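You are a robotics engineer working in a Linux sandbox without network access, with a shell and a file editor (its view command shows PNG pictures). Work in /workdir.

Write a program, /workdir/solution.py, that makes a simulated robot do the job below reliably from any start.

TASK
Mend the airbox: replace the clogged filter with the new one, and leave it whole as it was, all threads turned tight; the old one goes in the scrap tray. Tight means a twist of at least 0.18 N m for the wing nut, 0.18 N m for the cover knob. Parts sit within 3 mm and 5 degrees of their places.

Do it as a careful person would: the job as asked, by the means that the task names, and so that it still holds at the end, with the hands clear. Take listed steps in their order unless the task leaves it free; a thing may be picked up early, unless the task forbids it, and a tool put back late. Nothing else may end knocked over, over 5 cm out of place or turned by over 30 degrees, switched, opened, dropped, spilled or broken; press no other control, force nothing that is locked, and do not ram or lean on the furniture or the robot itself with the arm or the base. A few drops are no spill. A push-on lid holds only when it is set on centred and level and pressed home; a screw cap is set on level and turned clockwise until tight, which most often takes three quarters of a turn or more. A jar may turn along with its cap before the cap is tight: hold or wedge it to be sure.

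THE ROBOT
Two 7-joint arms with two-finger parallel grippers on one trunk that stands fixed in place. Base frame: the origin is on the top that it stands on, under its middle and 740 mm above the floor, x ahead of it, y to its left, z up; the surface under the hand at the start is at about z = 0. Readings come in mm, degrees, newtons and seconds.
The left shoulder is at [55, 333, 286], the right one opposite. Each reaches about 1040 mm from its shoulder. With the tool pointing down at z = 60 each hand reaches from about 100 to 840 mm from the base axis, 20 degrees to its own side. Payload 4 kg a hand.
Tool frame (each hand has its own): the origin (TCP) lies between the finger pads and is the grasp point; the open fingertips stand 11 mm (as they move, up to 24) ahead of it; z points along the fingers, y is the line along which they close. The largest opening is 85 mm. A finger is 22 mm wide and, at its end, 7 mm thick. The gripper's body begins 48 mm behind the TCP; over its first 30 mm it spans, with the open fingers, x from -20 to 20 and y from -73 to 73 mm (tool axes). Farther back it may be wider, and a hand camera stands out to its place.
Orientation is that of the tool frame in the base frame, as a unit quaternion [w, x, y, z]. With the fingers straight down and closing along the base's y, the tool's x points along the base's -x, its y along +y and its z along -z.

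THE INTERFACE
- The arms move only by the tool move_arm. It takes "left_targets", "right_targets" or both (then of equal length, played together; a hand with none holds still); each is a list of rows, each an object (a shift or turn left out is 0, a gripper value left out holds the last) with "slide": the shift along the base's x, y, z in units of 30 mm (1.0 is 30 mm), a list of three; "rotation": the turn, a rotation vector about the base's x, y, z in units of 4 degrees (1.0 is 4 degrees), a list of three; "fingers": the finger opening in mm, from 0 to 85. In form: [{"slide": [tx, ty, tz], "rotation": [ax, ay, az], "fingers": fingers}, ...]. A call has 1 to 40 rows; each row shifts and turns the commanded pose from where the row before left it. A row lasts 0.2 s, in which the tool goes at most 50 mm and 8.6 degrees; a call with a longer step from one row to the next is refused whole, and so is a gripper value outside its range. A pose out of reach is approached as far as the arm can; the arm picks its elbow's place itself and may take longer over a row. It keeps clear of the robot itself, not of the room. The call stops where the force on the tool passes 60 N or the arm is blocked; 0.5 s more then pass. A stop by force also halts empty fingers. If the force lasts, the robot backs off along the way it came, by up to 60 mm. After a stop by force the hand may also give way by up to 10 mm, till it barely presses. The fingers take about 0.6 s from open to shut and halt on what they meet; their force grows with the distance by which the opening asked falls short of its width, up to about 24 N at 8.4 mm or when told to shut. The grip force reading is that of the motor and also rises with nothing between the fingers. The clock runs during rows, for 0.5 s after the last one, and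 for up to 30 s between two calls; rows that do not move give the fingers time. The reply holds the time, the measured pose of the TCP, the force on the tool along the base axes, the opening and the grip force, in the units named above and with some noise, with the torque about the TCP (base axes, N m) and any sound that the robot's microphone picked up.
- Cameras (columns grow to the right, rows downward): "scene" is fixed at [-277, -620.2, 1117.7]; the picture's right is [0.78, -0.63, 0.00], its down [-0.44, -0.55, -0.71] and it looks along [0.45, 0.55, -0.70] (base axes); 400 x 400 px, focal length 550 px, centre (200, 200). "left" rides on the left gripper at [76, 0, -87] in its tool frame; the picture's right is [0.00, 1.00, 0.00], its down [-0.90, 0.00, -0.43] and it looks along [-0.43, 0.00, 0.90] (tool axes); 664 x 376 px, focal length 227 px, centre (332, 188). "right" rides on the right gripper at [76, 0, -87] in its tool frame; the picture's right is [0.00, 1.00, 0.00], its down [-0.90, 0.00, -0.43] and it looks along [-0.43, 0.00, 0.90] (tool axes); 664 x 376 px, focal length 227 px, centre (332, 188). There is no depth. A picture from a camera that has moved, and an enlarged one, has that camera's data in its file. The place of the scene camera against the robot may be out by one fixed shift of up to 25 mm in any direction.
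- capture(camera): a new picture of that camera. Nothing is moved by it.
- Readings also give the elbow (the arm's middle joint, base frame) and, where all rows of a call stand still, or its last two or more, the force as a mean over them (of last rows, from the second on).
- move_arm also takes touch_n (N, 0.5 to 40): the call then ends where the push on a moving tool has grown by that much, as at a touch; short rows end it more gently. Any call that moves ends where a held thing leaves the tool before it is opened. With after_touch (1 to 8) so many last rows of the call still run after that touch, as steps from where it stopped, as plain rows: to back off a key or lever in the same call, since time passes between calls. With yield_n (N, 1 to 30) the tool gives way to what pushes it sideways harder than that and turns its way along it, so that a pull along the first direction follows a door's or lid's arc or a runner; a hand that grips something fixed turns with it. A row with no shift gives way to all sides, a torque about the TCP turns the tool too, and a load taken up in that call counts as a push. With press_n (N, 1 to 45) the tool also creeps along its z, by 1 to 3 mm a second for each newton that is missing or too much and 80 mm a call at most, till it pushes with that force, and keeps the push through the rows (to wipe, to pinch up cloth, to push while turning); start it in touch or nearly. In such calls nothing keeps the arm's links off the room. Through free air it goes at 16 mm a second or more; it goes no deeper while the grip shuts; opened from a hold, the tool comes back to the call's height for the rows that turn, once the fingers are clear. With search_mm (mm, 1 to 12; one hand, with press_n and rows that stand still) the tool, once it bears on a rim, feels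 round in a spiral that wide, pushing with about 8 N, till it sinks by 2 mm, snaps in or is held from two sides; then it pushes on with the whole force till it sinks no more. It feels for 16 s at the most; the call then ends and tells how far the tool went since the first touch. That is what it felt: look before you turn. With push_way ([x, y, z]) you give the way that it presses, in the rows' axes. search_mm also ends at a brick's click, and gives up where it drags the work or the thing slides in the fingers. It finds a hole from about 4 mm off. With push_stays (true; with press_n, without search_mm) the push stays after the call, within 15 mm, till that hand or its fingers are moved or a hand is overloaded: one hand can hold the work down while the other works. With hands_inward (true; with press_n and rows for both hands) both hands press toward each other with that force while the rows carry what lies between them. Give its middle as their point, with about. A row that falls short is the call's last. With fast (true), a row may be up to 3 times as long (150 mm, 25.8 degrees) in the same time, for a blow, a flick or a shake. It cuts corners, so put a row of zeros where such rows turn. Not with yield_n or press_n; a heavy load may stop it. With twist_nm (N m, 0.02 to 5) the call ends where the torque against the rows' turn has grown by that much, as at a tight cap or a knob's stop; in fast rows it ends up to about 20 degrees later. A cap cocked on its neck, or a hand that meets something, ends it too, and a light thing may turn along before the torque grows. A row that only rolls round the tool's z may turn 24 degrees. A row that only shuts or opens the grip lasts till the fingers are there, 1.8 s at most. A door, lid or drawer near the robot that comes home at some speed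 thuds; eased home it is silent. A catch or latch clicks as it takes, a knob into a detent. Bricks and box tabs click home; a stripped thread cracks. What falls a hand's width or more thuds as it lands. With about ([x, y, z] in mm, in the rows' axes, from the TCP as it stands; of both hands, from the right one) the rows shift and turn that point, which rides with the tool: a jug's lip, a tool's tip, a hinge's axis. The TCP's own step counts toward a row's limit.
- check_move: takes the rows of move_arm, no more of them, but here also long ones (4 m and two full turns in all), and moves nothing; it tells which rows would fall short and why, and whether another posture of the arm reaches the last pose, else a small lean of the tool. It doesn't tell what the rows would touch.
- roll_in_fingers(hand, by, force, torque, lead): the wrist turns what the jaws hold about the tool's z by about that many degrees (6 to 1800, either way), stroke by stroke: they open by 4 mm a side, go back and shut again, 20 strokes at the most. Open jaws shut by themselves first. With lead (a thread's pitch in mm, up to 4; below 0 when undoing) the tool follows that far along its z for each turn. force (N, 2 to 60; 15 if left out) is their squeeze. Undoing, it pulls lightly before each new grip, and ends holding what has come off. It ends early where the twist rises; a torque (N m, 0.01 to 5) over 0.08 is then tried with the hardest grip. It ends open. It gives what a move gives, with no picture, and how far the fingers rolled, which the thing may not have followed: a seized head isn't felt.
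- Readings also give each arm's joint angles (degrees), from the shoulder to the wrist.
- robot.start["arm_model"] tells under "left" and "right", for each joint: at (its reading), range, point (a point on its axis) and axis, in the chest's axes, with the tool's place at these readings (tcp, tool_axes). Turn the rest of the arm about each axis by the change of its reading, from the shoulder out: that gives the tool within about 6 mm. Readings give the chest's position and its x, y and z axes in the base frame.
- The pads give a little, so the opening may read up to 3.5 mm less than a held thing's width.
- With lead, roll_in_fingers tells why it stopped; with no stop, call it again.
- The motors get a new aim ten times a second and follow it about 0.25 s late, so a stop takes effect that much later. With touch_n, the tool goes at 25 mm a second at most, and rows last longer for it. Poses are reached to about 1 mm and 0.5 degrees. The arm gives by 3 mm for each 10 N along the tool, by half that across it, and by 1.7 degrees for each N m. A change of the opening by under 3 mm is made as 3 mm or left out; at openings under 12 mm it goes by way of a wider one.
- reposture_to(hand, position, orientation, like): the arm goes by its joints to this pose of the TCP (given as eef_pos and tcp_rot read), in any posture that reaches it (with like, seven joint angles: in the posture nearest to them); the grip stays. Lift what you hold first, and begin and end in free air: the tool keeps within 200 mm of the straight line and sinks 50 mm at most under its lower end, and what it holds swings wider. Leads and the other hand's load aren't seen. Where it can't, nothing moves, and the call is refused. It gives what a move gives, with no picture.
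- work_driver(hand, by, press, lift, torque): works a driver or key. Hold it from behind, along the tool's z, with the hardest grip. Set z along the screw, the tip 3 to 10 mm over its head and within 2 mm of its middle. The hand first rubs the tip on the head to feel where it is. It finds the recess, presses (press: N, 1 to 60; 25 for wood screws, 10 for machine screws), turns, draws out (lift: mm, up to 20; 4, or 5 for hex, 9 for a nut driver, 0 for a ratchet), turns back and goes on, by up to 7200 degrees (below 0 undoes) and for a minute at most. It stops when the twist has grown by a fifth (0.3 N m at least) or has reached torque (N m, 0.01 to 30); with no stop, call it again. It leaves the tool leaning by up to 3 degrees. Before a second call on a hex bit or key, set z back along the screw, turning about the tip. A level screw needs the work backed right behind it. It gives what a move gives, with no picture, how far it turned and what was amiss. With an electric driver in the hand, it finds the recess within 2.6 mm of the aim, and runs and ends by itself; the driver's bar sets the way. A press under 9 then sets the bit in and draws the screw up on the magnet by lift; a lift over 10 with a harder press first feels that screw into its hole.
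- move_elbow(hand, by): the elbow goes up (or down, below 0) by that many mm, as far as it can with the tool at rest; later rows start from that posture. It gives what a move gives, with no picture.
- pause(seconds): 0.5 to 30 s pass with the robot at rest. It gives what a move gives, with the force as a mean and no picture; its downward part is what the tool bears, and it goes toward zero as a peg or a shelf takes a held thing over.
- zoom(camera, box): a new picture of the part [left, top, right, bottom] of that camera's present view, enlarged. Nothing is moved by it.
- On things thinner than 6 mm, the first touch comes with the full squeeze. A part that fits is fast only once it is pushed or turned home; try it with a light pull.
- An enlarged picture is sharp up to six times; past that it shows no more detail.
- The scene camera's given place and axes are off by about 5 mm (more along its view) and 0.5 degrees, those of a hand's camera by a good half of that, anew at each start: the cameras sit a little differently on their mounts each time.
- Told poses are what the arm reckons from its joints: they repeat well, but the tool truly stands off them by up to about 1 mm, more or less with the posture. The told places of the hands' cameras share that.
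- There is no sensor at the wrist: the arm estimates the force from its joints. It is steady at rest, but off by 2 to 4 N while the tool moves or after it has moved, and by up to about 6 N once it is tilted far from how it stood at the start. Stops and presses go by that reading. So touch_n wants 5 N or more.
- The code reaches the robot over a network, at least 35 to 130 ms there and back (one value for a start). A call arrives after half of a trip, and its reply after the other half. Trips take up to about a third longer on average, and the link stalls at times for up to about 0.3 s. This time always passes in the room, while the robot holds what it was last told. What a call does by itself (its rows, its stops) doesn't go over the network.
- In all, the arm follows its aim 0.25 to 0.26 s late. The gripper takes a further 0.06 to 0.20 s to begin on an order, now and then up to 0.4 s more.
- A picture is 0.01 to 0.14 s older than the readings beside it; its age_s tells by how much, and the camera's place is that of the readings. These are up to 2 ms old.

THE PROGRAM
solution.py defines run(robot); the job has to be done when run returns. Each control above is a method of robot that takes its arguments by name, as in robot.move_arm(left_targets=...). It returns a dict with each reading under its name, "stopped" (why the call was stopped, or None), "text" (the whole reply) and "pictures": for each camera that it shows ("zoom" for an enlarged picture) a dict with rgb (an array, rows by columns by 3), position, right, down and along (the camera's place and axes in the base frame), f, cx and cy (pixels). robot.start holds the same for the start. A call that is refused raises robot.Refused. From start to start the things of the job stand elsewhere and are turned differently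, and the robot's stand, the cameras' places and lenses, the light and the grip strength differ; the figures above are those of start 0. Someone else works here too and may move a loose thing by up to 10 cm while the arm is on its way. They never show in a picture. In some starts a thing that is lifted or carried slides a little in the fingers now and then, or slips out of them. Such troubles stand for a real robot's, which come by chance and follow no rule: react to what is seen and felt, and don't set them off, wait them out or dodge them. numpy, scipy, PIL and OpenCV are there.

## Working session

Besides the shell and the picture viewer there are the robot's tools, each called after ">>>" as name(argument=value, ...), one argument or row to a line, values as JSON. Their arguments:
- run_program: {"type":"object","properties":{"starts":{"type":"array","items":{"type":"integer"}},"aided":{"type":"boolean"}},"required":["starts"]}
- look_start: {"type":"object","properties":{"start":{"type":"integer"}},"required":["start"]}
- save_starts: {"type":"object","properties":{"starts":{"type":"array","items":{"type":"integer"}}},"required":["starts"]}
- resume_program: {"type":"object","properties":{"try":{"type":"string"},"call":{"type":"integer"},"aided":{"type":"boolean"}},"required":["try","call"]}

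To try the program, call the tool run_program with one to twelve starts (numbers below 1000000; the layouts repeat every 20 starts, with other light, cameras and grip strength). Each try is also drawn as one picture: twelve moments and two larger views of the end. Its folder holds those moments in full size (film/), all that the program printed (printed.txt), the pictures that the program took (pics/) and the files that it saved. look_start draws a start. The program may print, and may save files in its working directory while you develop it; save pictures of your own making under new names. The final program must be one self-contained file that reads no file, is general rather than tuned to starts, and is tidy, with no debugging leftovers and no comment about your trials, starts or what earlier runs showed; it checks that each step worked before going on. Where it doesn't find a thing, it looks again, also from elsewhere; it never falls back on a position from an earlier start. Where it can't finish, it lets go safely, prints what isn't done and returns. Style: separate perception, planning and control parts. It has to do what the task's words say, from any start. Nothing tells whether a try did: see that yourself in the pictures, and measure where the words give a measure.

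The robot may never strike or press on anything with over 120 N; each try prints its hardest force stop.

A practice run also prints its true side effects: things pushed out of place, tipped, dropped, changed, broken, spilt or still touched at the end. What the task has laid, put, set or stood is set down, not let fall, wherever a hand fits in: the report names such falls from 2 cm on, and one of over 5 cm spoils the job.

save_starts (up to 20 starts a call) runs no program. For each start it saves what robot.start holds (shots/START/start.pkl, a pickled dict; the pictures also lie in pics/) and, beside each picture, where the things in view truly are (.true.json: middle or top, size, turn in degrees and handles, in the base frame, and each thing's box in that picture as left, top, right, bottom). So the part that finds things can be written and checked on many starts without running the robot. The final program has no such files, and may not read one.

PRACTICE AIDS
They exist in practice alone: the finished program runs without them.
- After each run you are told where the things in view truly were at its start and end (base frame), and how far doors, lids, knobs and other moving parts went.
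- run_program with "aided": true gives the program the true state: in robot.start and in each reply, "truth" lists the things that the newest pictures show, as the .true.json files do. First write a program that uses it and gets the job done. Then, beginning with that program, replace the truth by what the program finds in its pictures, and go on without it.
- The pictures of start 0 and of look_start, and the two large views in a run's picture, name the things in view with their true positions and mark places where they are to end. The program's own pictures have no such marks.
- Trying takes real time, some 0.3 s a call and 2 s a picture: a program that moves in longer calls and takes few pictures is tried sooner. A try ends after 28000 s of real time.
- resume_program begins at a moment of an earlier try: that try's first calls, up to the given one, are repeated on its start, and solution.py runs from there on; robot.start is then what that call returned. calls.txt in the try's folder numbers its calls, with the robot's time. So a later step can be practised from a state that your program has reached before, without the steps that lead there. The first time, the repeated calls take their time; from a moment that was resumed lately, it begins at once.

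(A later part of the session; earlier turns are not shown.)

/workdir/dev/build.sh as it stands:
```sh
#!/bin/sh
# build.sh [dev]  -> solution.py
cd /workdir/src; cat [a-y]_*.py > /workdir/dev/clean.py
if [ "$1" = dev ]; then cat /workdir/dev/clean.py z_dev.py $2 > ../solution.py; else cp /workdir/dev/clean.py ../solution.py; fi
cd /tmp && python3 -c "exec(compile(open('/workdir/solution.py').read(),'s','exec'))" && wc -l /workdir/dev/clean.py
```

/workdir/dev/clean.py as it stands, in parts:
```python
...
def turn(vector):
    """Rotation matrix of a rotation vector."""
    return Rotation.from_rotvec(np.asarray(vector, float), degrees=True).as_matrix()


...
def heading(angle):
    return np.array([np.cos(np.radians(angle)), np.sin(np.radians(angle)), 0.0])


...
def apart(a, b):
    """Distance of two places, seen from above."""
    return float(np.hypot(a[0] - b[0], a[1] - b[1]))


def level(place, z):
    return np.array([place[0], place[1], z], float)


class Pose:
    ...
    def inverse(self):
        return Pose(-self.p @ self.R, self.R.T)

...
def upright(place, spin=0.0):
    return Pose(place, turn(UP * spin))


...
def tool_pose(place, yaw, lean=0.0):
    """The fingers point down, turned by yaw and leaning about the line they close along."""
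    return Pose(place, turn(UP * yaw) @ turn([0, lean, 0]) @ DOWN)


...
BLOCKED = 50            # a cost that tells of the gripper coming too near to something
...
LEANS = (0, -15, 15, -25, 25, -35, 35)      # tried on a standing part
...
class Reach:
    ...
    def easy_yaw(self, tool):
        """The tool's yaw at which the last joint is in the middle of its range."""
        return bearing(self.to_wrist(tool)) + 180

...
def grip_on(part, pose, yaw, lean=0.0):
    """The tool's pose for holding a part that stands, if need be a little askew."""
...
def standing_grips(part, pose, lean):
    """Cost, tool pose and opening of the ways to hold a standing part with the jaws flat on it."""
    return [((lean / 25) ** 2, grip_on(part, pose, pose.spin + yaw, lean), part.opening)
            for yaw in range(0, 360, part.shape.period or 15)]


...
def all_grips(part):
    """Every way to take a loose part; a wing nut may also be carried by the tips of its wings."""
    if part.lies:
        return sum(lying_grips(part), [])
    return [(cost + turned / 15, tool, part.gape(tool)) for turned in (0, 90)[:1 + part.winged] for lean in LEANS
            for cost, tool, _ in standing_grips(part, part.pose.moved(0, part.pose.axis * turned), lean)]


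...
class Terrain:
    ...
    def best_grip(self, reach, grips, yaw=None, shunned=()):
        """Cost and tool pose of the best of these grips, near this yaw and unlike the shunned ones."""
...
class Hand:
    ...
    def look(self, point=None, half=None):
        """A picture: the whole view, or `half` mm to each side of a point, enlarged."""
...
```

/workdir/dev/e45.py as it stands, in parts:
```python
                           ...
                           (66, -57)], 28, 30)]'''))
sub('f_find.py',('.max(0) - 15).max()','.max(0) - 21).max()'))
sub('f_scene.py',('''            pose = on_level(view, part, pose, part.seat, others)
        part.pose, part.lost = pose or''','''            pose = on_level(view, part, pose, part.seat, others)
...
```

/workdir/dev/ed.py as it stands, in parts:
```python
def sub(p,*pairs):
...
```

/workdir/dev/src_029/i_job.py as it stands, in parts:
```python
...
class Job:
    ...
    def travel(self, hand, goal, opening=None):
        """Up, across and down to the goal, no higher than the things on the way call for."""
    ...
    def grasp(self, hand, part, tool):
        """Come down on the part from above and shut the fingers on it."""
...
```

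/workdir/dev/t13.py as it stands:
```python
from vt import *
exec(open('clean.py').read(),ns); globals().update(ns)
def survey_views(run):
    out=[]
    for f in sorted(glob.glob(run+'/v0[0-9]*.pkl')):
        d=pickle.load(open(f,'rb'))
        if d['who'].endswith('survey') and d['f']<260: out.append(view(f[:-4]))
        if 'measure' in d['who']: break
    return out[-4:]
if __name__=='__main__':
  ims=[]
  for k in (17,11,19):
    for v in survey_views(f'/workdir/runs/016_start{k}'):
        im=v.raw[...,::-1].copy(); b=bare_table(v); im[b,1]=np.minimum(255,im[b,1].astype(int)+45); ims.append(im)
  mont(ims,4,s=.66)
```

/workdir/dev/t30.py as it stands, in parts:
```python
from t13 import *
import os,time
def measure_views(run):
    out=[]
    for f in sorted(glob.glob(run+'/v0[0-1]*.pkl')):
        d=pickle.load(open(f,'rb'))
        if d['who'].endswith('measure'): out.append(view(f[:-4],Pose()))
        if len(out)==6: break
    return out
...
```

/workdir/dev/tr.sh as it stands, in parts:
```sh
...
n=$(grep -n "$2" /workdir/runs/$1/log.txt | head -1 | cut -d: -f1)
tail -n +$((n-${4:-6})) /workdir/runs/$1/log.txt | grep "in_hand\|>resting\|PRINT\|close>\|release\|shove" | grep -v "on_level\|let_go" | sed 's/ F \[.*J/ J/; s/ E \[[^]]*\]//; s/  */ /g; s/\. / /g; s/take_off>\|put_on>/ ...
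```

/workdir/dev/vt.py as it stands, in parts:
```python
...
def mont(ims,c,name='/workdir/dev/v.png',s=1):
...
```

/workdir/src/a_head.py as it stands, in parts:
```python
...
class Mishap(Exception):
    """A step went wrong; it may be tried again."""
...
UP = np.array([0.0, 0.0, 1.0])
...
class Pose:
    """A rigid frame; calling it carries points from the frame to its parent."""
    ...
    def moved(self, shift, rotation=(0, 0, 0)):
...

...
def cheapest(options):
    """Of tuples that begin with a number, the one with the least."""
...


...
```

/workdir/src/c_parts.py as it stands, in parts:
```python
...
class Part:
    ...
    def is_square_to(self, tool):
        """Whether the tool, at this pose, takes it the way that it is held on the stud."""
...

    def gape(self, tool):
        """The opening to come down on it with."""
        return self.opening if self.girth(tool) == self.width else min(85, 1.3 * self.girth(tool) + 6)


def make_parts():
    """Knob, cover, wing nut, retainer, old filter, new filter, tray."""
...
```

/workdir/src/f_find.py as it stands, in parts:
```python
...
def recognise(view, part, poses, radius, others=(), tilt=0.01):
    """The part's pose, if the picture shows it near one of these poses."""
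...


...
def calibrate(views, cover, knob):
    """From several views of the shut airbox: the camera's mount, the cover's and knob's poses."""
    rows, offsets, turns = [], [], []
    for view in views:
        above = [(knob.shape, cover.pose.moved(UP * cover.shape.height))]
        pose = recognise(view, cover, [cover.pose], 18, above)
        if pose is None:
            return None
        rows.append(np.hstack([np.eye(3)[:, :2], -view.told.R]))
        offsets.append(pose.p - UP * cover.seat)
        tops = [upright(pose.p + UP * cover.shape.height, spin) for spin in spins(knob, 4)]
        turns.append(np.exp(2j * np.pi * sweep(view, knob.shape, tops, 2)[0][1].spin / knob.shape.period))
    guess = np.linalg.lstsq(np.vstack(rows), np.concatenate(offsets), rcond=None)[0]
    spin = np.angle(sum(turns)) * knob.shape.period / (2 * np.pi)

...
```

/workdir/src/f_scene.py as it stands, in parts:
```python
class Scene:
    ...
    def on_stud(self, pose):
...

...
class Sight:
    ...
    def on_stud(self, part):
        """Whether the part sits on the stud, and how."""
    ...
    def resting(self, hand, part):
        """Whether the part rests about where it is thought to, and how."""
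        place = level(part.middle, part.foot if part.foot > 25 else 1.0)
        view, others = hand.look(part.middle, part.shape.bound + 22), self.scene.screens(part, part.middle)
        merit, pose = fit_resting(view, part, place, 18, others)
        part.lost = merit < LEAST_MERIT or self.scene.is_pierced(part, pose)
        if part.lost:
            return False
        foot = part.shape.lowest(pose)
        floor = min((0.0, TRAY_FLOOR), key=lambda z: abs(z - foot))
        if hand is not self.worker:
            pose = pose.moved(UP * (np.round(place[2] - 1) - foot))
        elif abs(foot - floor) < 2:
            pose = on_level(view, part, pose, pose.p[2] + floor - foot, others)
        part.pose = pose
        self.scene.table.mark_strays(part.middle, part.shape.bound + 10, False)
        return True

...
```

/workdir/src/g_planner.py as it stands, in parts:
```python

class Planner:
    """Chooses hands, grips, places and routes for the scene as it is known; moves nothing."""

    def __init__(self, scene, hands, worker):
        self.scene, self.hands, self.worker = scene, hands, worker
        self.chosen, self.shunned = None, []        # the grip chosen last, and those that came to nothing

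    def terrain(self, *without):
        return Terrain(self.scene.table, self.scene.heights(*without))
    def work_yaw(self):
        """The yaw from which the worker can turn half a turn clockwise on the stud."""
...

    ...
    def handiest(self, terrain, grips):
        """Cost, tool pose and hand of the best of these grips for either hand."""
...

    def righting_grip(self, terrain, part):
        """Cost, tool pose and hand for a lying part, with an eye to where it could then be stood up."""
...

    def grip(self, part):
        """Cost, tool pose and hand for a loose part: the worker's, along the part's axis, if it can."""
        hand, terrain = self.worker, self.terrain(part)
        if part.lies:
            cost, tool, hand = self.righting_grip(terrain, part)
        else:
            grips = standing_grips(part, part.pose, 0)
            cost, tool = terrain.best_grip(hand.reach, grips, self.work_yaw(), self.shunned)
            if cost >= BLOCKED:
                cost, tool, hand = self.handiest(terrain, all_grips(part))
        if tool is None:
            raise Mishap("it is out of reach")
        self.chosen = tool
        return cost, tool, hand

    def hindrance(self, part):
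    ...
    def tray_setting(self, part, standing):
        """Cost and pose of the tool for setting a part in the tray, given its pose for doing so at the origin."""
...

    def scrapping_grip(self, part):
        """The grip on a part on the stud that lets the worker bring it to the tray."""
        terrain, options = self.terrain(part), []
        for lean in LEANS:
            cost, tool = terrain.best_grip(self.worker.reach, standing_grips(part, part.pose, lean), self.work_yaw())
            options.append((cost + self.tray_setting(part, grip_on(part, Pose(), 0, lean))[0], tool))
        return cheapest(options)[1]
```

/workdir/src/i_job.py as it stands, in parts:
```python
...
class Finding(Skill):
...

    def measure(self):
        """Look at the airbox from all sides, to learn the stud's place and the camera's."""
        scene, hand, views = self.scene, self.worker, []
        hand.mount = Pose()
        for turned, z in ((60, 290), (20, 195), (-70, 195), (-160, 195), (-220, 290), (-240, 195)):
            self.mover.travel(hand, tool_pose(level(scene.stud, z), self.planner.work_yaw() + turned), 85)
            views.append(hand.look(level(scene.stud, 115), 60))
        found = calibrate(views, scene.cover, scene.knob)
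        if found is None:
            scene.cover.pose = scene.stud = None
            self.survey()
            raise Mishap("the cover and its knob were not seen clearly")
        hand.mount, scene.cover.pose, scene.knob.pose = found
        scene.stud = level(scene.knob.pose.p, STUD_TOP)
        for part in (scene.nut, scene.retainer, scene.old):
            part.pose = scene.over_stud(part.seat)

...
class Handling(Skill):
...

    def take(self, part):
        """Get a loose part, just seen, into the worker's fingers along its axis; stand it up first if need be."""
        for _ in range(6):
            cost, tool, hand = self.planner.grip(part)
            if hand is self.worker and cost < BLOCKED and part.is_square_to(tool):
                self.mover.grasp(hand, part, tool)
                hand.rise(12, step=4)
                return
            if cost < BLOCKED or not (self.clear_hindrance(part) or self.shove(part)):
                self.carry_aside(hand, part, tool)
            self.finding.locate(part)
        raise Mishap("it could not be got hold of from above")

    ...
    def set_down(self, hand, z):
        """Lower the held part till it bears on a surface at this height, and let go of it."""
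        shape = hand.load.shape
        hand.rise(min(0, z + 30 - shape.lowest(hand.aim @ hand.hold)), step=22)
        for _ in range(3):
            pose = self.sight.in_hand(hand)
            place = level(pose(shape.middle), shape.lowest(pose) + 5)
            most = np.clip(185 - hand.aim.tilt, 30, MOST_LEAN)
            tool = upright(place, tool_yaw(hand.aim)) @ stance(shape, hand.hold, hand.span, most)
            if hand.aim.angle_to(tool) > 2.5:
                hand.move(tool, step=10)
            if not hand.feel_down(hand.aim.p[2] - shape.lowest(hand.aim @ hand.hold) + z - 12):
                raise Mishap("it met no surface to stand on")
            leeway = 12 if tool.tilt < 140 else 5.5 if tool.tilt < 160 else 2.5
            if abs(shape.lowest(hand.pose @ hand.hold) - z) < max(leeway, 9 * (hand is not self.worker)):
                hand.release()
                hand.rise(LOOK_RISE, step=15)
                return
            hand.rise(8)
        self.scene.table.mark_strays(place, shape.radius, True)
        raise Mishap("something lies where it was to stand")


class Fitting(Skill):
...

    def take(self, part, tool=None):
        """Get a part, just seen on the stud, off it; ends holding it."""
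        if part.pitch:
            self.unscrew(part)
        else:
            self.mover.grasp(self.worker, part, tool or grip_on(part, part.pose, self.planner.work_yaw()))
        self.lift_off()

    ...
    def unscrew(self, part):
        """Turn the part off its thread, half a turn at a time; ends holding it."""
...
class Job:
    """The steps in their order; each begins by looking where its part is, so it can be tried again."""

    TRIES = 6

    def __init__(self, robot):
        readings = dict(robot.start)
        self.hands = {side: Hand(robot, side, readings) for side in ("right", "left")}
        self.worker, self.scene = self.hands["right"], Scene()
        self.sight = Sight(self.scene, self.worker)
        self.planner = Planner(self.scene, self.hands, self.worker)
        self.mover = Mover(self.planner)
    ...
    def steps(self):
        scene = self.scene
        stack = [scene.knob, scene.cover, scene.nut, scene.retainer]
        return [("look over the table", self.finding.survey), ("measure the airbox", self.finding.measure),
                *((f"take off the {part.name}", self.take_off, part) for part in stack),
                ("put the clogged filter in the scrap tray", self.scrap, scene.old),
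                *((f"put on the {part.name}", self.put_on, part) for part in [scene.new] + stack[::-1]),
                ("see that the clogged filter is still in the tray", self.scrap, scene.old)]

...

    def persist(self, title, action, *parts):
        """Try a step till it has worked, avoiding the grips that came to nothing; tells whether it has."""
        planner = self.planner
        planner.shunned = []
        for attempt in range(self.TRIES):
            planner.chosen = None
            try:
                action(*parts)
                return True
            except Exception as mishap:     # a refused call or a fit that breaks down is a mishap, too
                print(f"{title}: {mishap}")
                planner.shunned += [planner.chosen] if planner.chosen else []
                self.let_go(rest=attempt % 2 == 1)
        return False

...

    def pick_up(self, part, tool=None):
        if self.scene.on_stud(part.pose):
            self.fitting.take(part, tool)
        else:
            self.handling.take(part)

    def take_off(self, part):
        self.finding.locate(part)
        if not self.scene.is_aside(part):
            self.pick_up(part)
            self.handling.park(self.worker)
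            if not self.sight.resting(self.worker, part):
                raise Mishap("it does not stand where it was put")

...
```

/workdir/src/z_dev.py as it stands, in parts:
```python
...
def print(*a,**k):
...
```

```bash
cd /workdir; sed -n 312,366p runs/031_start76/log.txt | sed -e 's/take_off>//; s/ E \[.*\]//' | cut -c1-200
```

```text
#279 t490 r pick_up>take>lift_off>rise 4 [150.3  -0.6 173.1] yaw -15 w 23.9 F [-0.5 -0.9 -0.9] Mz -0.07 J [ 68.  15.  -8. 117.   3.  48.  88.] 
#280 t493 r park>travel>rise 3 [150.2  -0.4 222.4] yaw -15 w 23.9 F [-0.3  0.9  1.1] Mz -0.17 J [ 66.  11.  -9. 112.   2.  58.  89.] 
CHAOS retainer
#281 t495 r park>travel>cross 6 [210.5 113.7 222.1] yaw -15 w 35.6 F [-1.3 -1.6  0.5] Mz 0.07 J [67. 26. -6. 89.  3. 65. 91.] heard: thud
#282 t497 r park>travel>cross 3 [210.6 113.9 221.8] yaw -15 w 0.0 F [-1.8 -1.5  0.5] Mz 0.08 J [67. 26. -6. 89.  3. 65. 91.] 
PRINT take off the retainer: it slipped out of the fingers
#283 t498 r let_go>withdraw>fingers 3 [210.5 113.9 221.8] yaw -15 w 46.5 F [-1.8 -1.5  0.3] Mz 0.08 J [67. 26. -6. 89.  3. 65. 91.] 
#284 t499 r let_go>withdraw>rise 1 [210.6 113.9 221.8] yaw -15 w 46.5 F [-1.7 -1.6  0.3] Mz 0.07 J [67. 26. -6. 89.  3. 65. 91.] 
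#285 t501 r let_go>rest>fly>rise 4 [210.5 113.9 370.4] yaw -15 w 85.1 F [-0.8  0.4 -0.2] Mz -0.09 J [67. 22. -6. 68.  2. 90. 92.] 
#286 t506 r let_go>rest>fly>swing [360.3, -330.1, 419.8] J [1.7, -1.8, 1.9, 87.6, 0.0, 94.3, 0.2] like [ 1. -2.  0. 88.  0. 94. -1.] 
#287 t507 l let_go>withdraw>fingers 3 [279.9 559.6 419.9] yaw 180 w 85.1 F [ 1.9 -1.1 -0.9] Mz -0.09 J [-39.   0.   7.  85.   0.  94.  47.] 
#288 t508 l let_go>withdraw>rise 1 [279.9 559.6 419.9] yaw 180 w 85.1 F [ 1.8 -1.  -0.7] Mz -0.09 J [-39.   0.   7.  85.   0.  94.  47.] 
#289 t511 r locate>sightings>travel>cross 10 [281.7 -96.6 336.8] yaw -105 w 85.1 F [-1.3 -1.1  0.1] Mz -0.16 J [ 24.  -1. -19. 102.  -3.  74.  32.] 
#290 t514 r locate>sightings>travel>cross 9 [209.5 114.3 259.6] yaw -38 w 85.1 F [-0.9 -0.6  1.1] Mz 0.09 J [ 41.  26. -35.  87.   6.  67.  66.] 
   v051 fit_resting locate>sightings>scan retainer met 0.08 [267.43 113.56  12.11] tilt 146.0 spin 149 col 0.92 2.9s
   v052 fit_resting locate>sightings>scan retainer met 0.12 [308.69  13.69  12.2 ] tilt 147.0 spin 104 col 1.00 1.6s
   v053 fit_resting locate>sightings>scan retainer met 0.08 [157.55 -41.96   6.42] tilt 179.9 spin -53 col 0.35 1.5s
   v054 fit_resting locate>sightings>scan retainer met 0.0 NONE 2.1s
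   v055 fit_resting locate>sightings>scan retainer met 0.18 [  50.23 -271.28   12.3 ] tilt 143.0 spin 106 col 1.00 1.8s
   v056 fit_resting locate>sightings>scan retainer met 0.15 [151.95   8.69 100.45] tilt 149.3 spin -84 col 0.33 2.5s
   v057 fit_resting locate>sightings>scan retainer met 0.18 [194.08  73.24  12.31] tilt 150.2 spin 95 col 1.00 2.1s
   v058 fit_resting locate>sightings>scan retainer met 0.69 [194.08  64.47  13.15] tilt 148.5 spin -74 col 1.00 2.6s
#300 t530 r locate>inspect>travel>cross 10 [193.6  64.8 131.6] yaw -104 w 41.6 F [-0.7  0.3  0.7] Mz 0.01 J [ 62.  28. -13. 107.   9.  46.  -4.] 
   v059 NOTICE locate>inspect>note_strays 0 
#302 t532 r locate>inspect>travel>cross 1 [193.   66.   93.4] yaw -104 w 41.6 F [-0.8 -0.6  0.5] Mz -0.03 J [ 63.  32. -12. 109.  10.  40.  -5.] 
   v060 fit_resting locate>inspect>resting retainer met 0.62 [193.76  66.09  11.03] tilt 179.5 spin 172 col 1.00 1.3s
   v060 on_level locate>inspect>resting retainer met [0.47] [193.58  65.28  15.1 ] tilt 179.5 spin 172 col 1.00 0.0s
#304 t535 r pick_up>take>carry_aside>grasp>travel>rise 2 [193.2  65.7 152.2] yaw -104 w 41.6 F [-0.5 -0.4 -0.9] Mz -0.26 J [ 61.  26. -14. 105.   8.  50.  -3.] 
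#305 t538 r pick_up>take>carry_aside>grasp>travel>cross 11 [198.8  60.2 151.8] yaw 168 w 73.6 F [-0.3 -0.8  1.1] Mz 0.07 J [ 76.  25.   8. 106.  -4.  49. -78.] 
#306 t541 r pick_up>take>carry_aside>grasp>travel>cross 10 [201.2  58.3 151.8] yaw 136 w 73.6 F [-2.   1.4  1.3] Mz -0.14 J [ 30.  32. -14. 117. -51.  49. -45.] 
#307 t546 r pick_up>take>carry_aside>grasp>travel>feel_down>rise 21 [201.8  58.9  70.9] yaw 136 w 73.6 F [0.2 2.7 3.4] Mz -0.01 J [ 28.  44. -16. 119. -57.  38. -32.] 
#308 t546 r pick_up>take>carry_aside>grasp>travel>feel_down>rise 1 [201.9  59.3  70. ] yaw 136 w 73.6 F [1.5 1.7 8.8] Mz 0.02 J [ 28.  44. -16. 119. -56.  39. -33.] 
#309 t547 r pick_up>take>carry_aside>grasp>travel>feel_down>rise 2 [201.8  59.2  70.3] yaw 136 w 73.6 F [0.8 1.4 4.4] Mz 0.03 J [ 28.  44. -16. 119. -57.  39. -33.] 
PRINT take off the retainer: the hand met something on its way down
#310 t549 r let_go>withdraw>fingers 3 [202.5  59.6  71. ] yaw 136 w 82.1 F [2.6 3.9 4.1] Mz 0.16 J [ 28.  44. -16. 119. -57.  39. -33.] 
#311 t551 r let_go>withdraw>rise 9 [200.2  58.6 201.2] yaw 137 w 82.3 F [-0.2  0.9 -0.2] Mz 0.04 J [ 30.  26. -13. 114. -47.  55. -52.] 
#312 t552 l let_go>withdraw>fingers 3 [279.9 559.6 419.9] yaw 180 w 85.1 F [ 1.9 -1.4 -0.8] Mz -0.08 J [-39.   0.   7.  85.   0.  94.  47.] 
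#313 t553 l let_go>withdraw>rise 1 [279.9 559.6 420. ] yaw 180 w 85.1 F [ 1.7 -1.3 -0.9] Mz -0.1 J [-39.   0.   7.  85.   0.  94.  47.] 
#314 t556 r locate>inspect>travel>cross 10 [198.2  61.4 186.1] yaw 168 w 42.3 F [-0.6  0.   2. ] Mz -0.08 J [ 65.  22.  -7. 103.   3.  55. -86.] 
#315 t559 r locate>inspect>travel>cross 10 [192.5  67.  149.2] yaw -113 w 42.3 F [-0.6 -1.6  1.6] Mz -0.11 J [ 53.  28. -26. 105.  15.  50. -20.] 
#316 t559 r locate>inspect>travel>move 1 [191.9  66.2 133. ] yaw -113 w 42.3 F [-1.   0.   1.4] Mz 0.1 J [ 54.  30. -25. 106.  16.  48. -20.] 
   v061 NOTICE locate>inspect>note_strays 0 
#318 t561 r locate>inspect>travel>cross 1 [191.8  66.5  90.3] yaw -113 w 42.3 F [-0.6 -0.9  1.4] Mz -0.03 J [ 56.  34. -23. 109.  19.  41. -23.] 
#319 t562 r locate>inspect>travel>move 1 [192.3  66.7  85. ] yaw -113 w 42.3 F [-1.  -0.9  2.6] Mz 0.03 J [ 56.  35. -22. 109.  20.  40. -23.] 
   v062 fit_resting locate>inspect>resting retainer met 0.61 [193.64  66.15  10.93] tilt 179.5 spin -81 col 0.99 1.9s
   v062 on_level locate>inspect>resting retainer met [0.47] [193.31  65.41  15.12] tilt 179.5 spin -81 col 1.00 0.0s
#321 t565 r pick_up>take>carry_aside>grasp>travel>rest>fly>rise 7 [192.4  66.6 370.6] yaw -113 w 85.1 F [-0.6  0.1 -0.8] Mz 0.09 J [ 50.  16. -29.  78.   8.  88. -12.] 
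#322 t568 r pick_up>take>carry_aside>grasp>travel>rest>fly>swing [359.7, -329.9, 420.6] J [4.3, -1.9, 4.2, 87.6, 0.2, 94.5, 0.1] like [ 1. -2.  0. 88.  0. 94. -1.] 
#323 t572 l pick_up>take>carry_aside>grasp>travel>cross 12 [213.3 204.3 336.1] yaw 89 w 74.3 F [-0.2  0.9 -0.4] Mz 0.0 J [ -9. -19. -31. 113. -10.  83.  71.] 
#324 t575 l pick_up>take>carry_aside>grasp>travel>cross 11 [186.4  55.3 300.7] yaw 52 w 74.3 F [-0.2  1.8 -3.8] Mz 0.02 J [ 60.  31. -48.  94.  35. 108.  15.] 
#325 t583 l pick_up>take>carry_aside>grasp>travel>feel_down>rise 36 [186.8  56.5 160.8] yaw 52 w 74.3 F [ 1.7  1.3 -1.7] Mz 0.2 J [ 63.  44. -43. 105.  41.  91.   2.] 
#326 t587 l pick_up>take>carry_aside>grasp>travel>feel_down>rise 23 [187.2  56.7  91.7] yaw 52 w 74.3 F [ 1.3  1.5 -1.9] Mz 0.15 J [ 65.  51. -39. 107.  46.  84.  -4.] stopped in row 20 (left hand): t
#327 t588 l pick_up>take>carry_aside>grasp>travel>feel_down>rise 1 [187.2  56.3  90.9] yaw 52 w 74.3 F [3.8 3.  2.5] Mz 0.27 J [ 65.  51. -40. 107.  46.  83.  -4.] 
#328 t589 l pick_up>take>carry_aside>grasp>travel>feel_down>rise 1 [187.1  56.8  91.2] yaw 52 w 74.3 F [4.7 1.6 0.8] Mz 0.38 J [ 65.  51. -39. 107.  46.  84.  -4.] 
PRINT take off the retainer: the hand met something on its way down
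```

```bash
cd /workdir/dev; cat > t31.py <<'EOF'
from t13 import *
r='/workdir/runs/031_start76/'
ims=[cv2.imread(r+'v%03d.png'%k)[::-1,::-1].copy() for k in (59,60)]
h=np.load(r+'heights.npy'); sub=h[30:90,120:190]
im=cv2.applyColorMap(np.uint8(np.clip(sub*3,0,255)),cv2.COLORMAP_JET); im=cv2.resize(im,None,fx=6,fy=6,interpolation=cv2.INTER_NEAREST)
cv2.circle(im,(int(((65+750)/5-120)*6),int(((193+100)/5-30)*6)),int(26/5*6),(255,255,255),1)
mont(ims+[im[::-1,::-1].copy()],3,s=.7)
EOF
python3 t31.py; sed -n 386,415p ../runs/031_start76/log.txt | sed -e 's/take_off>//; s/ J \[.*\]//' | cut -c1-170
```

```text
PRINT take off the retainer: the hand met something on its way down
#347 t624 r let_go>withdraw>fingers 3 [182.   69.9  95.8] yaw -21 w 82.1 F [ 1.4 -1.7  1. ] Mz 0.12 
#348 t626 r let_go>withdraw>rise 7 [181.7  69.7 199.9] yaw -21 w 82.1 F [ 0.3 -1.7 -0.3] Mz 0.09 
#349 t627 l let_go>withdraw>fingers 3 [280.  560.2 420.3] yaw -180 w 85.1 F [ 1.3 -0.2 -1.1] Mz -0.04 
#350 t628 l let_go>withdraw>rise 1 [280.  560.2 420.3] yaw -180 w 85.1 F [ 1.3 -0.1 -1.3] Mz -0.05 
#351 t631 r locate>inspect>travel>cross 9 [184.5  68.9 186.6] yaw -44 w 42.1 F [-1.7 -0.1  1.1] Mz -0.03 
#352 t633 r locate>inspect>travel>cross 9 [192.8  64.7 148.2] yaw -114 w 42.1 F [-1.2  0.2  1. ] Mz 0.01 
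#353 t634 r locate>inspect>travel>move 1 [193.2  64.9 132.6] yaw -114 w 42.1 F [-1.  -1.5  1.7] Mz 0.1 
   v065 NOTICE locate>inspect>note_strays 0 
#355 t635 r locate>inspect>travel>cross 1 [193.1  65.   90.5] yaw -114 w 42.1 F [-0.6 -0.9  2.6] Mz -0.05 
#356 t636 r locate>inspect>travel>move 1 [193.3  65.1  84.1] yaw -114 w 42.1 F [-0.6  0.3  2.9] Mz 0.05 
   v066 fit_resting locate>inspect>resting retainer met 0.62 [193.52  66.32  11.09] tilt 179.5 spin -79 col 0.99 1.4s
   v066 on_level locate>inspect>resting retainer met [0.45] [193.14  65.52  15.11] tilt 179.5 spin -79 col 0.99 0.0s
#358 t640 r pick_up>take>carry_aside>grasp>travel>rest>fly>rise 7 [192.4  64.5 370.2] yaw -114 w 85.1 F [-0.6 -0.2  1.3] Mz -0.12 
#359 t643 r pick_up>take>carry_aside>grasp>travel>rest>fly>swing [359.7, -330.3, 420.1] 
#360 t646 l pick_up>take>carry_aside>grasp>travel>cross 9 [222.7 191.2 329.9] yaw -165 w 74.3 F [-1.2  1.7 -1.7] Mz -0.15 
#361 t648 l pick_up>take>carry_aside>grasp>travel>cross 9 [204.8  69.2 300.4] yaw -160 w 74.3 F [-0.1  1.4 -0.5] Mz -0.04 
#362 t656 l pick_up>take>carry_aside>grasp>travel>feel_down>rise 36 [204.   68.9 155.8] yaw -160 w 74.3 F [0.9 0.6 1. ] Mz -0.22 
#363 t661 l pick_up>take>carry_aside>grasp>travel>feel_down>rise 22 [204.5  69.   68.2] yaw -160 w 74.3 F [0.5 0.6 1.7] Mz -0.11 
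#364 t662 l pick_up>take>carry_aside>grasp>move 1 [204.3  69.2  68.2] yaw -160 w 74.3 F [0.6 0.5 1.9] Mz -0.11 
#365 t665 l pick_up>take>carry_aside>grasp>feel_down>rise 11 [204.1  69.2  26.1] yaw -160 w 74.3 F [-0.2  1.4  1.2] Mz 0.1 
#366 t666 l pick_up>take>carry_aside>grasp>_close>close>fingers 3 [204.7  69.2  27.5] yaw -160 w 51.5 F [-1.3  1.9  4.5] Mz -0.07 
#367 t668 l pick_up>take>carry_aside>rise 3 [204.5  69.5  37.8] yaw -160 w 51.5 F [ 0.1  1.8 -1.9] Mz -0.04 
   v067 recognise pick_up>take>carry_aside>in_hand retainer met [0.71, 0.16, 0.13] [201.71  68.14  27.29] tilt 179.8 spin 88 col 1.00 T [193.0, 65.0, 21.0] [15.0, 26.0] 8
#369 t671 l pick_up>take>carry_aside>park>travel>rise 4 [204.4  69.2 112.7] yaw -160 w 51.5 F [-0.1  0.6  0.9] Mz -0.29 
#370 t676 l pick_up>take>carry_aside>park>travel>cross 12 [237.9 137.  112. ] yaw 153 w 51.5 F [-0.7 -0.1 -0.8] Mz -0.09 
CHAOS retainer
#371 t678 l pick_up>take>carry_aside>park>travel>cross 7 [277.4 214.7 111.4] yaw 98 w 63.7 F [ 0.  -0.7 -0.3] Mz -0.03 heard: thud
#372 t680 l pick_up>take>carry_aside>park>travel>cross 3 [277.2 214.8 111.6] yaw 98 w 0.0 F [ 0.1  0.  -0.1] Mz -0.08 
PRINT take off the retainer: it slipped out of the fingers
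```

View /workdir/dev/v.png

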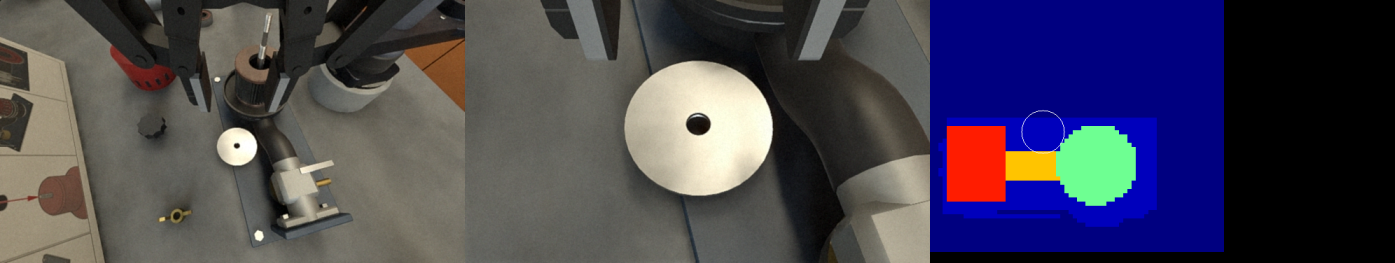

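```bash
cd /workdir/dev; cat ed.py; cp -r ../src src_031; cat > e46.py <<'EOF'
from ed import *
sub('f_find.py',
("""        pose = recognise(view, cover, [cover.pose], 18, above)
""","""        pose = recognise(view, cover, [cover.pose.moved(UP * rise) for rise in range(-16, 17, 4)], 18, above)
"""))
sub('f_scene.py',
("""        if hand is not self.worker:
            pose = pose.moved(UP * (np.round(place[2] - 1) - foot))
        elif abs(foot - floor) < 2:
""","""        if abs(foot - floor) < 2:
"""))
sub('g_planner.py',
("""    def grip(self, part):
        \"\"\"Cost, tool pose and hand for a loose part: the worker's, along the part's axis, if it can.\"\"\"
        hand, terrain = self.worker, self.terrain(part)
        if part.lies:
            cost, tool, hand = self.righting_grip(terrain, part)
        else:
            grips = standing_grips(part, part.pose, 0)
            cost, tool = terrain.best_grip(hand.reach, grips, self.work_yaw(), self.shunned)
            if cost >= BLOCKED:
                cost, tool, hand = self.handiest(terrain, all_grips(part))
        if tool is None:
            raise Mishap("it is out of reach")
        self.chosen = tool
        return cost, tool, hand
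""","""    def final_grip(self, part):
        \"\"\"Cost and tool pose of the worker's grip on a standing part for taking it to the stud or the tray.\"\"\"
        terrain, options, leans = self.terrain(part), [], {0: 0.0}
        if part is self.scene.old:
            leans = {lean: self.tray_setting(part, grip_on(part, Pose(), 0, lean))[0] for lean in LEANS}
        for lean, later in leans.items():
            grips = standing_grips(part, part.pose, lean)
            cost, tool = terrain.best_grip(self.worker.reach, grips, self.work_yaw(), self.shunned)
            options.append((cost + later - min(*leans.values(), 4 * BLOCKED), tool))
        return cheapest(options)

    def grip(self, part):
        \"\"\"Cost, tool pose and hand for a loose part, and whether that grip is the final one.\"\"\"
        cost, tool = (np.inf, None) if part.lies else self.final_grip(part)
        hand, terrain, final = self.worker, self.terrain(part), cost < BLOCKED
        if not final:
            cost, tool, hand = self.righting_grip(terrain, part) if part.lies else \\
                self.handiest(terrain, all_grips(part))
        if tool is None:
            raise Mishap("it is out of reach")
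        self.chosen = tool
        return Grip(cost, tool, hand, final)
"""),
(("""
    def scrapping_grip(self, part):""","""        return cheapest(options)[1]
"""),""),
("""class Planner:""","""class Grip(NamedTuple):
    cost: float
    tool: Pose
    hand: object
    final: bool     # whether the part can be taken to where it belongs without being set down first


class Planner:"""))
EOF
sed -n 1,30p ../src/a_head.py; grep -n "planner.grip\|is_square_to\|scrapping_grip" ../src/*
```

```text
def sub(p,*pairs):
    p='/workdir/src/'+p; s=open(p).read()
    for a,b in pairs:
        if isinstance(a,tuple):
            i=s.index(a[0]); j=s.index(a[1],i) if a[1] else len(s); s=s[:i]+b+s[j:]
        else:
            assert s.count(a)==1,(a,s.count(a)); s=s.replace(a,b)
    open(p,'w').write(s)
"""Mend the airbox: swap the clogged filter for the new one and screw it all together again.

From the stud's foot up, the airbox is filter, retainer, wing nut, cover and cover knob.  The
right hand works on the stud; the left one only fetches what the right cannot reach.

The file's sections: geometry, models of the parts, perception, planning, control, the skills
that join these three, and the job.  Lengths are in mm, angles in degrees, places in the base
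frame.
"""
import functools
import itertools
from dataclasses import dataclass, field, replace

import cv2
import numpy as np
from scipy import ndimage
from scipy.spatial.transform import Rotation


class Mishap(Exception):
    """A step went wrong; it may be tried again."""


# ======================================================================================
# Geometry
# ======================================================================================

UP = np.array([0.0, 0.0, 1.0])


../src/c_parts.py:108:    def is_square_to(self, tool):
../src/g_planner.py:120:    def scrapping_grip(self, part):
../src/i_job.py:61:        _, tool, hand = self.planner.grip(part)
../src/i_job.py:64:        _, tool, hand = self.planner.grip(part)
../src/i_job.py:113:            cost, tool, hand = self.planner.grip(part)
../src/i_job.py:114:            if hand is self.worker and cost < BLOCKED and part.is_square_to(tool):
../src/i_job.py:136:        cost, tool, hand = self.planner.grip(other)
../src/i_job.py:413:            self.pick_up(part, self.planner.scrapping_grip(part) if scene.on_stud(part.pose) else None)
```

```bash
cd /workdir/dev; cat > e46.py <<'EOF'
from ed import *
sub('f_find.py',
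("""        pose = recognise(view, cover, [cover.pose], 18, above)
""","""        pose = recognise(view, cover, [cover.pose.moved(UP * rise) for rise in range(-16, 17, 4)], 18, above)
"""))
sub('f_scene.py',
("""        if hand is not self.worker:
            pose = pose.moved(UP * (np.round(place[2] - 1) - foot))
        elif abs(foot - floor) < 2:
""","""        if abs(foot - floor) < 2:
"""))
sub('c_parts.py',(("    def is_square_to(self, tool):","    def gape("),""))
sub('g_planner.py',
(("    def grip(self, part):","        if tool is None:\n            raise Mishap(\"it is out of reach\")"),
"""    def final_grip(self, part):
        \"\"\"Cost and tool pose of the worker's grip on a standing part for taking it to the stud or the tray.\"\"\"
        terrain, options, leans = self.terrain(part), [(np.inf, None)], {} if part.lies else {0: 0.0}
        if leans and part is self.scene.old:
            leans = {lean: self.tray_setting(part, grip_on(part, Pose(), 0, lean))[0] for lean in LEANS}
        for lean, at_tray in leans.items():
            grips = standing_grips(part, part.pose, lean)
            cost, tool = terrain.best_grip(self.worker.reach, grips, self.work_yaw(), self.shunned)
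            options.append((cost + at_tray - min(*leans.values(), 4 * BLOCKED), tool))
        return cheapest(options)

    def grip(self, part):
        \"\"\"Cost, tool pose and hand for a loose part: the final grip if it can be had, else any.\"\"\"
        (cost, tool), hand, terrain = self.final_grip(part), self.worker, self.terrain(part)
        if part.lies:
            cost, tool, hand = self.righting_grip(terrain, part)
        elif cost >= BLOCKED:
            cost, tool, hand = self.handiest(terrain, all_grips(part))
"""),
(("\n    def scrapping_grip(self, part):",None),""))
sub('i_job.py',
(("    def measure(self):","        found = calibrate"),
"""    def measure(self, hand):
        \"\"\"Look at the airbox from all sides, to learn the stud's place and that of this hand's camera.\"\"\"
        scene, views = self.scene, []
        hand.mount, yaw = Pose(), hand.reach.easy_yaw(tool_pose(scene.stud, 0))
        for turned, z in ((150, 290), (110, 195), (20, 195), (-70, 195), (-130, 290), (-150, 195)):
            self.mover.travel(hand, tool_pose(level(scene.stud, z), yaw + turned), 85)
            views.append(hand.look(level(scene.stud, 115), 60))
"""),
("""        \"\"\"Get a loose part, just seen, into the worker's fingers along its axis; stand it up first if need be.\"\"\"
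""","""        \"\"\"Get a loose part, just seen, into the worker's final grip; stand it elsewhere first if need be.\"\"\"
"""),
("if hand is self.worker and cost < BLOCKED and part.is_square_to(tool):","if self.planner.final_grip(part)[0] < BLOCKED:"),
("< max(leeway, 9 * (hand is not self.worker)):","< leeway:"),
("""    def take(self, part, tool=None):
        \"\"\"Get a part, just seen on the stud, off it; ends holding it.\"\"\"
        if part.pitch:
            self.unscrew(part)
        else:
            self.mover.grasp(self.worker, part, tool or grip_on(part, part.pose, self.planner.work_yaw()))
""","""    def take(self, part):
        \"\"\"Get a part, just seen on the stud, off it; ends holding it.\"\"\"
        if part.pitch:
            self.unscrew(part)
        else:
            tool = self.planner.final_grip(part)[1] if part is self.scene.old else None
            self.mover.grasp(self.worker, part, tool or grip_on(part, part.pose, self.planner.work_yaw()))
"""),
("TRIES = 6","TRIES = 10"),
("""        return [("look over the table", self.finding.survey), ("measure the airbox", self.finding.measure),
""","""        return [("look over the table", self.finding.survey),
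                *((f"measure the airbox with the {side} camera", self.finding.measure, self.hands[side])
                  for side in ("left", "right")),
"""),
("""    def pick_up(self, part, tool=None):
        if self.scene.on_stud(part.pose):
            self.fitting.take(part, tool)
""","""    def pick_up(self, part):
        if self.scene.on_stud(part.pose):
            self.fitting.take(part)
"""),
("self.pick_up(part, self.planner.scrapping_grip(part) if scene.on_stud(part.pose) else None)","self.pick_up(part)"),
("def persist(self, title, action, *parts):","def persist(self, title, action, *subjects):"),
("action(*parts)","action(*subjects)"),
)
EOF
python3 e46.py && tail -12 ../src/g_planner.py && ./build.sh dev && python3 unused.py | grep -v free; python3 t30.py
```

```text
                regrip, _ = terrain.best_grip(self.worker.reach, regrips(part, tool @ hand.hold))
                shortlist.append((cost + regrip, tool))
        if not shortlist:
            raise Mishap("there is no free spot for it")
        shortlist.sort(key=lambda option: option[0])
        return cheapest((30 * cost + self.route(terrain, hand, tool)[0], tool) for cost, tool in shortlist[:6])[1]

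    def tray_setting(self, part, standing):
        """Cost and pose of the tool for setting a part in the tray, given its pose for doing so at the origin."""
        floor = self.scene.tray.pose.p + UP * TRAY_FLOOR
        tools = [(0, upright(floor, yaw) @ standing, 85) for yaw in range(0, 360, 15)]
        return self.terrain(part).best_grip(self.worker.reach, tools)
2093 /workdir/dev/clean.py
unused []
undefined []
030_start60 (array([ 2.5, -4.3, -3.4]), '', array([250.85, 149.81, 124.  ])) 3.5
030_start61 (array([ 0.2, -0.6, -1.3]), '', array([150.36,  50.23, 124.  ])) 3.2
030_start62 (array([-1. , -0.9,  3.6]), '', array([199.29, -49.92, 124.  ])) 3.3
030_start63 (array([-0.4,  0.9, -3.4]), '', array([200.24, 100.05, 124.  ])) 3.3
030_start64 (array([-0.6,  0.7, -0.1]), '', array([200.22, 150.34, 124.  ])) 3.2
030_start65 (array([-0.2,  1.1, -1.4]), '', array([249.21, 149.61, 124.  ])) 3.3
030_start67 (array([2.2, 0.4, 3.4]), '', array([199.63, -49.94, 124.  ])) 3.0
030_start68 (array([-0.8,  0.9,  0.7]), '', array([199.79, -49.22, 124.  ])) 3.1
030_start69 (array([ 2.4, -1.6,  7.1]), '', array([1.9972e+02, 1.9000e-01, 1.2400e+02])) 2.9
030_start70 (array([ 3.1, -1.1,  1. ]), '', array([149.63,  50.04, 124.  ])) 3.1
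030_start77 (array([-0.8,  0. ,  5.8]), '', array([283.03, 211.85, 124.  ])) 3.0
030_start79 (array([-1.9, -0.8,  3.8]), '', array([199.71,  99.86, 124.  ])) 3.2
031_start71 (array([ 2.6, -0.8, -9.6]), '', array([249.55, 150.42, 124.  ])) 3.0
031_start72 (array([-0.4, -2.1, -2.7]), '', array([249.84, 150.82, 124.  ])) 3.1
031_start73 (array([ 0.4, -2.8, -1.1]), '', array([250.78, 149.8 , 124.  ])) 3.1
031_start74 (array([ 1.1, -1. , -2.1]), '', array([200.04,   0.62, 124.  ])) 3.1
031_start75 (array([ 1.5,  0.5, -4. ]), '', array([200.23,  49.96, 124.  ])) 3.3
031_start76 (array([ 3.8, -1.3,  4.7]), '', array([ 1.503e+02, -3.000e-02,  1.240e+02])) 3.2
031_start77 (array([-1. , -0.3,  5.6]), '', array([283.16, 211.9 , 124.  ])) 3.3
031_start78 (array([-0.3,  0.5, -3.4]), '', array([149.1 ,  50.01, 124.  ])) 3.1
031_start86 (array([-1.6, -1.4, -5.3]), '', array([283.17, 212.22, 124.  ])) 3.1
031_start97 (array([ 3. , -1.3, -2.9]), '', array([282.89, 211.62, 124.  ])) 3.1
```

```bash
cd /workdir/dev; cat > e47.py <<'EOF'
from ed import *
sub('g_planner.py',
("""        terrain, options, leans = self.terrain(part), [(np.inf, None)], {} if part.lies else {0: 0.0}
        if leans and part is self.scene.old:
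""","""        if part.lies:
            return np.inf, None
        terrain, options, leans = self.terrain(part), [], {0: 0.0}
        if part is self.scene.old:
"""))
EOF
python3 e47.py && ./build.sh dev && cat > t32.py <<'EOF'
from t30 import *
rng=np.random.default_rng(0)
for run in sorted(glob.glob('/workdir/runs/03[01]_*')):
    vs=measure_views(run); knob,cover=make_parts()[:2]
    cover.pose=upright(level(vs[0].tool.p,cover.seat))
    r0=calibrate(vs,cover,knob); out=[]
    for k in range(3):
        vs=measure_views(run)
        true=np.array([rng.choice([-6,6]),rng.choice([-6,6]),rng.choice([-16,16])]); rot=turn(rng.normal(0,.5,3))
        for v in vs:
            v.told=(v.told@r0[0])@Pose(true,rot).inverse(); v.camera=v.told
        cover.pose=upright(level(r0[1].p+6*heading(rng.uniform(0,360)),cover.seat))
        r=calibrate(vs,cover,knob)
        out.append(None if r is None else (round(float(np.linalg.norm(r[0].p-true)),2),round(apart(r[2].p,r0[2].p),2)))
    print(os.path.basename(run),out)
EOF
python3 t32.py
```

```text
2095 /workdir/dev/clean.py
030_start60 [(0.38, 0.02), (0.5, 0.03), (0.03, 0.0)]
030_start61 [(0.49, 0.02), (0.5, 0.02), (0.23, 0.01)]
030_start62 [(0.25, 0.02), (0.35, 0.04), None]
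030_start63 [(0.35, 0.02), (0.05, 0.0), (0.35, 0.02)]
030_start64 [(0.83, 0.06), (1.4, 0.1), (0.44, 0.03)]
030_start65 [(0.13, 0.01), (0.79, 0.03), None]
030_start67 [(0.58, 0.04), (1.51, 0.1), (0.3, 0.02)]
030_start68 [(0.35, 0.02), None, (0.41, 0.02)]
030_start69 [(0.6, 0.05), (0.24, 0.02), (0.94, 0.09)]
030_start70 [None, None, (0.19, 0.02)]
030_start77 [(1.42, 0.01), (0.1, 0.0), (0.52, 0.0)]
030_start79 [(0.18, 0.0), (0.95, 0.01), (1.02, 0.01)]
031_start71 [(0.13, 0.0), (0.28, 0.01), (1.36, 0.02)]
031_start72 [(0.33, 0.03), None, (0.23, 0.02)]
031_start73 [(1.36, 0.1), None, (0.55, 0.04)]
031_start74 [(0.53, 0.01), (0.78, 0.03), (0.11, 0.01)]
031_start75 [None, (0.91, 0.02), (0.54, 0.02)]
031_start76 [(0.2, 0.01), (0.65, 0.02), (0.79, 0.02)]
031_start77 [(0.39, 0.01), None, (0.16, 0.0)]
031_start78 [(0.54, 0.01), (0.44, 0.01), (0.37, 0.01)]
031_start86 [(0.36, 0.01), (1.12, 0.04), (0.26, 0.01)]
031_start97 [(0.33, 0.01), (0.64, 0.01), (1.24, 0.03)]
```

```bash
cd /workdir/dev; sed -i 's/for rise in range(-16, 17, 4)\], 18, above)/for rise in range(-20, 21, 4)], 30, above)/' ../src/f_find.py && ./build.sh dev && python3 t32.py | grep -c None
```

```text
2095 /workdir/dev/clean.py
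3
```

```bash
cd /workdir/dev; cat > t33.py <<'EOF'
from t30 import *
rng=np.random.default_rng(0)
bf=ns['best_fit']; log=[]
def bf2(*a,**k):
    r=bf(*a,**k); log.append((round(r[0],2),None if r[1] is None else r[1].p.round(1))); return r
ns['best_fit']=bf2
al=ns['align']; mets=[]
def al2(*a,**k):
    r=al(*a,**k); mets.append(r[1]); return r
ns['align']=al2
for run in sorted(glob.glob('/workdir/runs/03[01]_*')):
    vs=measure_views(run); knob,cover=make_parts()[:2]
    cover.pose=upright(level(vs[0].tool.p,cover.seat)); log.clear()
    r0=calibrate(vs,cover,knob); out=[]
    print(os.path.basename(run),[float(m) for m,_ in log],round(mets[-1],2))
    for k in range(3):
        vs=measure_views(run)
        true=np.array([rng.choice([-6,6]),rng.choice([-6,6]),rng.choice([-16,16])]); rot=turn(rng.normal(0,.5,3))
        for v in vs:
            v.told=(v.told@r0[0])@Pose(true,rot).inverse(); v.camera=v.told
        cover.pose=upright(level(r0[1].p+6*heading(rng.uniform(0,360)),cover.seat)); log.clear()
        r=calibrate(vs,cover,knob)
        if r is None: print('   ',true,log,round(mets[-1],2))
EOF
python3 t33.py
```

```text
030_start60 [0.53, 0.59, 0.51, 0.53, 0.57, 0.53] 0.58
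030_start61 [0.59, 0.64, 0.49, 0.61, 0.65, 0.57] 0.63
030_start62 [0.56, 0.58, 0.58, 0.58, 0.6, 0.55] 0.63
030_start63 [0.56, 0.54, 0.48, 0.55, 0.61, 0.49] 0.67
030_start64 [0.67, 0.7, 0.61, 0.63, 0.66, 0.64] 0.65
030_start65 [0.57, 0.62, 0.55, 0.52, 0.59, 0.56] 0.58
030_start67 [0.64, 0.63, 0.63, 0.65, 0.71, 0.67] 0.68
030_start68 [0.6, 0.6, 0.57, 0.62, 0.7, 0.61] 0.65
030_start69 [0.65, 0.65, 0.6, 0.58, 0.66, 0.62] 0.65
030_start70 [0.44, 0.45, 0.43, 0.36, 0.39, 0.37] 0.52
    [ 6  6 16] [(np.float64(0.36), array([144. ,  34. ,  47.7])), (np.float64(0.41), array([135.6,  42. ,  48. ])), (np.float64(0.36), array([141.4,  63.7,  47.4])), (np.float64(0.28), array([163.3,  58. ,  47.1]))] 0.28
030_start77 [0.65, 0.61, 0.58, 0.61, 0.68, 0.63] 0.69
030_start79 [0.57, 0.5, 0.43, 0.44, 0.61, 0.49] 0.61
031_start71 [0.55, 0.6, 0.57, 0.62, 0.63, 0.61] 0.61
031_start72 [0.68, 0.71, 0.63, 0.56, 0.62, 0.64] 0.66
031_start73 [0.51, 0.55, 0.51, 0.54, 0.61, 0.56] 0.55
    [-6 -6 16] [(np.float64(0.31), array([238.8, 158.4,  52.5])), (np.float64(0.3), array([246.9, 160.3,  56.3])), (np.float64(0.3), array([261.6, 152.6,  55.2])), (np.float64(0.31), array([254.4, 139.7,  55.2])), (np.float64(0.35), array([240.8, 140.4,  53.2])), (np.float64(0.29), array([240.1, 145.3,  52. ]))] 0.28
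031_start74 [0.56, 0.59, 0.49, 0.52, 0.58, 0.54] 0.63
031_start75 [0.52, 0.53, 0.4, 0.45, 0.59, 0.5] 0.55
031_start76 [0.48, 0.51, 0.47, 0.45, 0.42, 0.39] 0.53
031_start77 [0.66, 0.62, 0.57, 0.61, 0.68, 0.63] 0.69
    [-6 -6 16] [(np.float64(0.41), array([272. , 210.2,  49.8])), (np.float64(0.31), array([276.8, 217.8,  51.8])), (np.float64(0.3), array([288.8, 218.8,  50.8]))] 0.3
031_start78 [0.56, 0.56, 0.5, 0.6, 0.62, 0.6] 0.61
031_start86 [0.56, 0.56, 0.62, 0.63, 0.63, 0.61] 0.65
031_start97 [0.63, 0.58, 0.64, 0.66, 0.66, 0.64] 0.63
```

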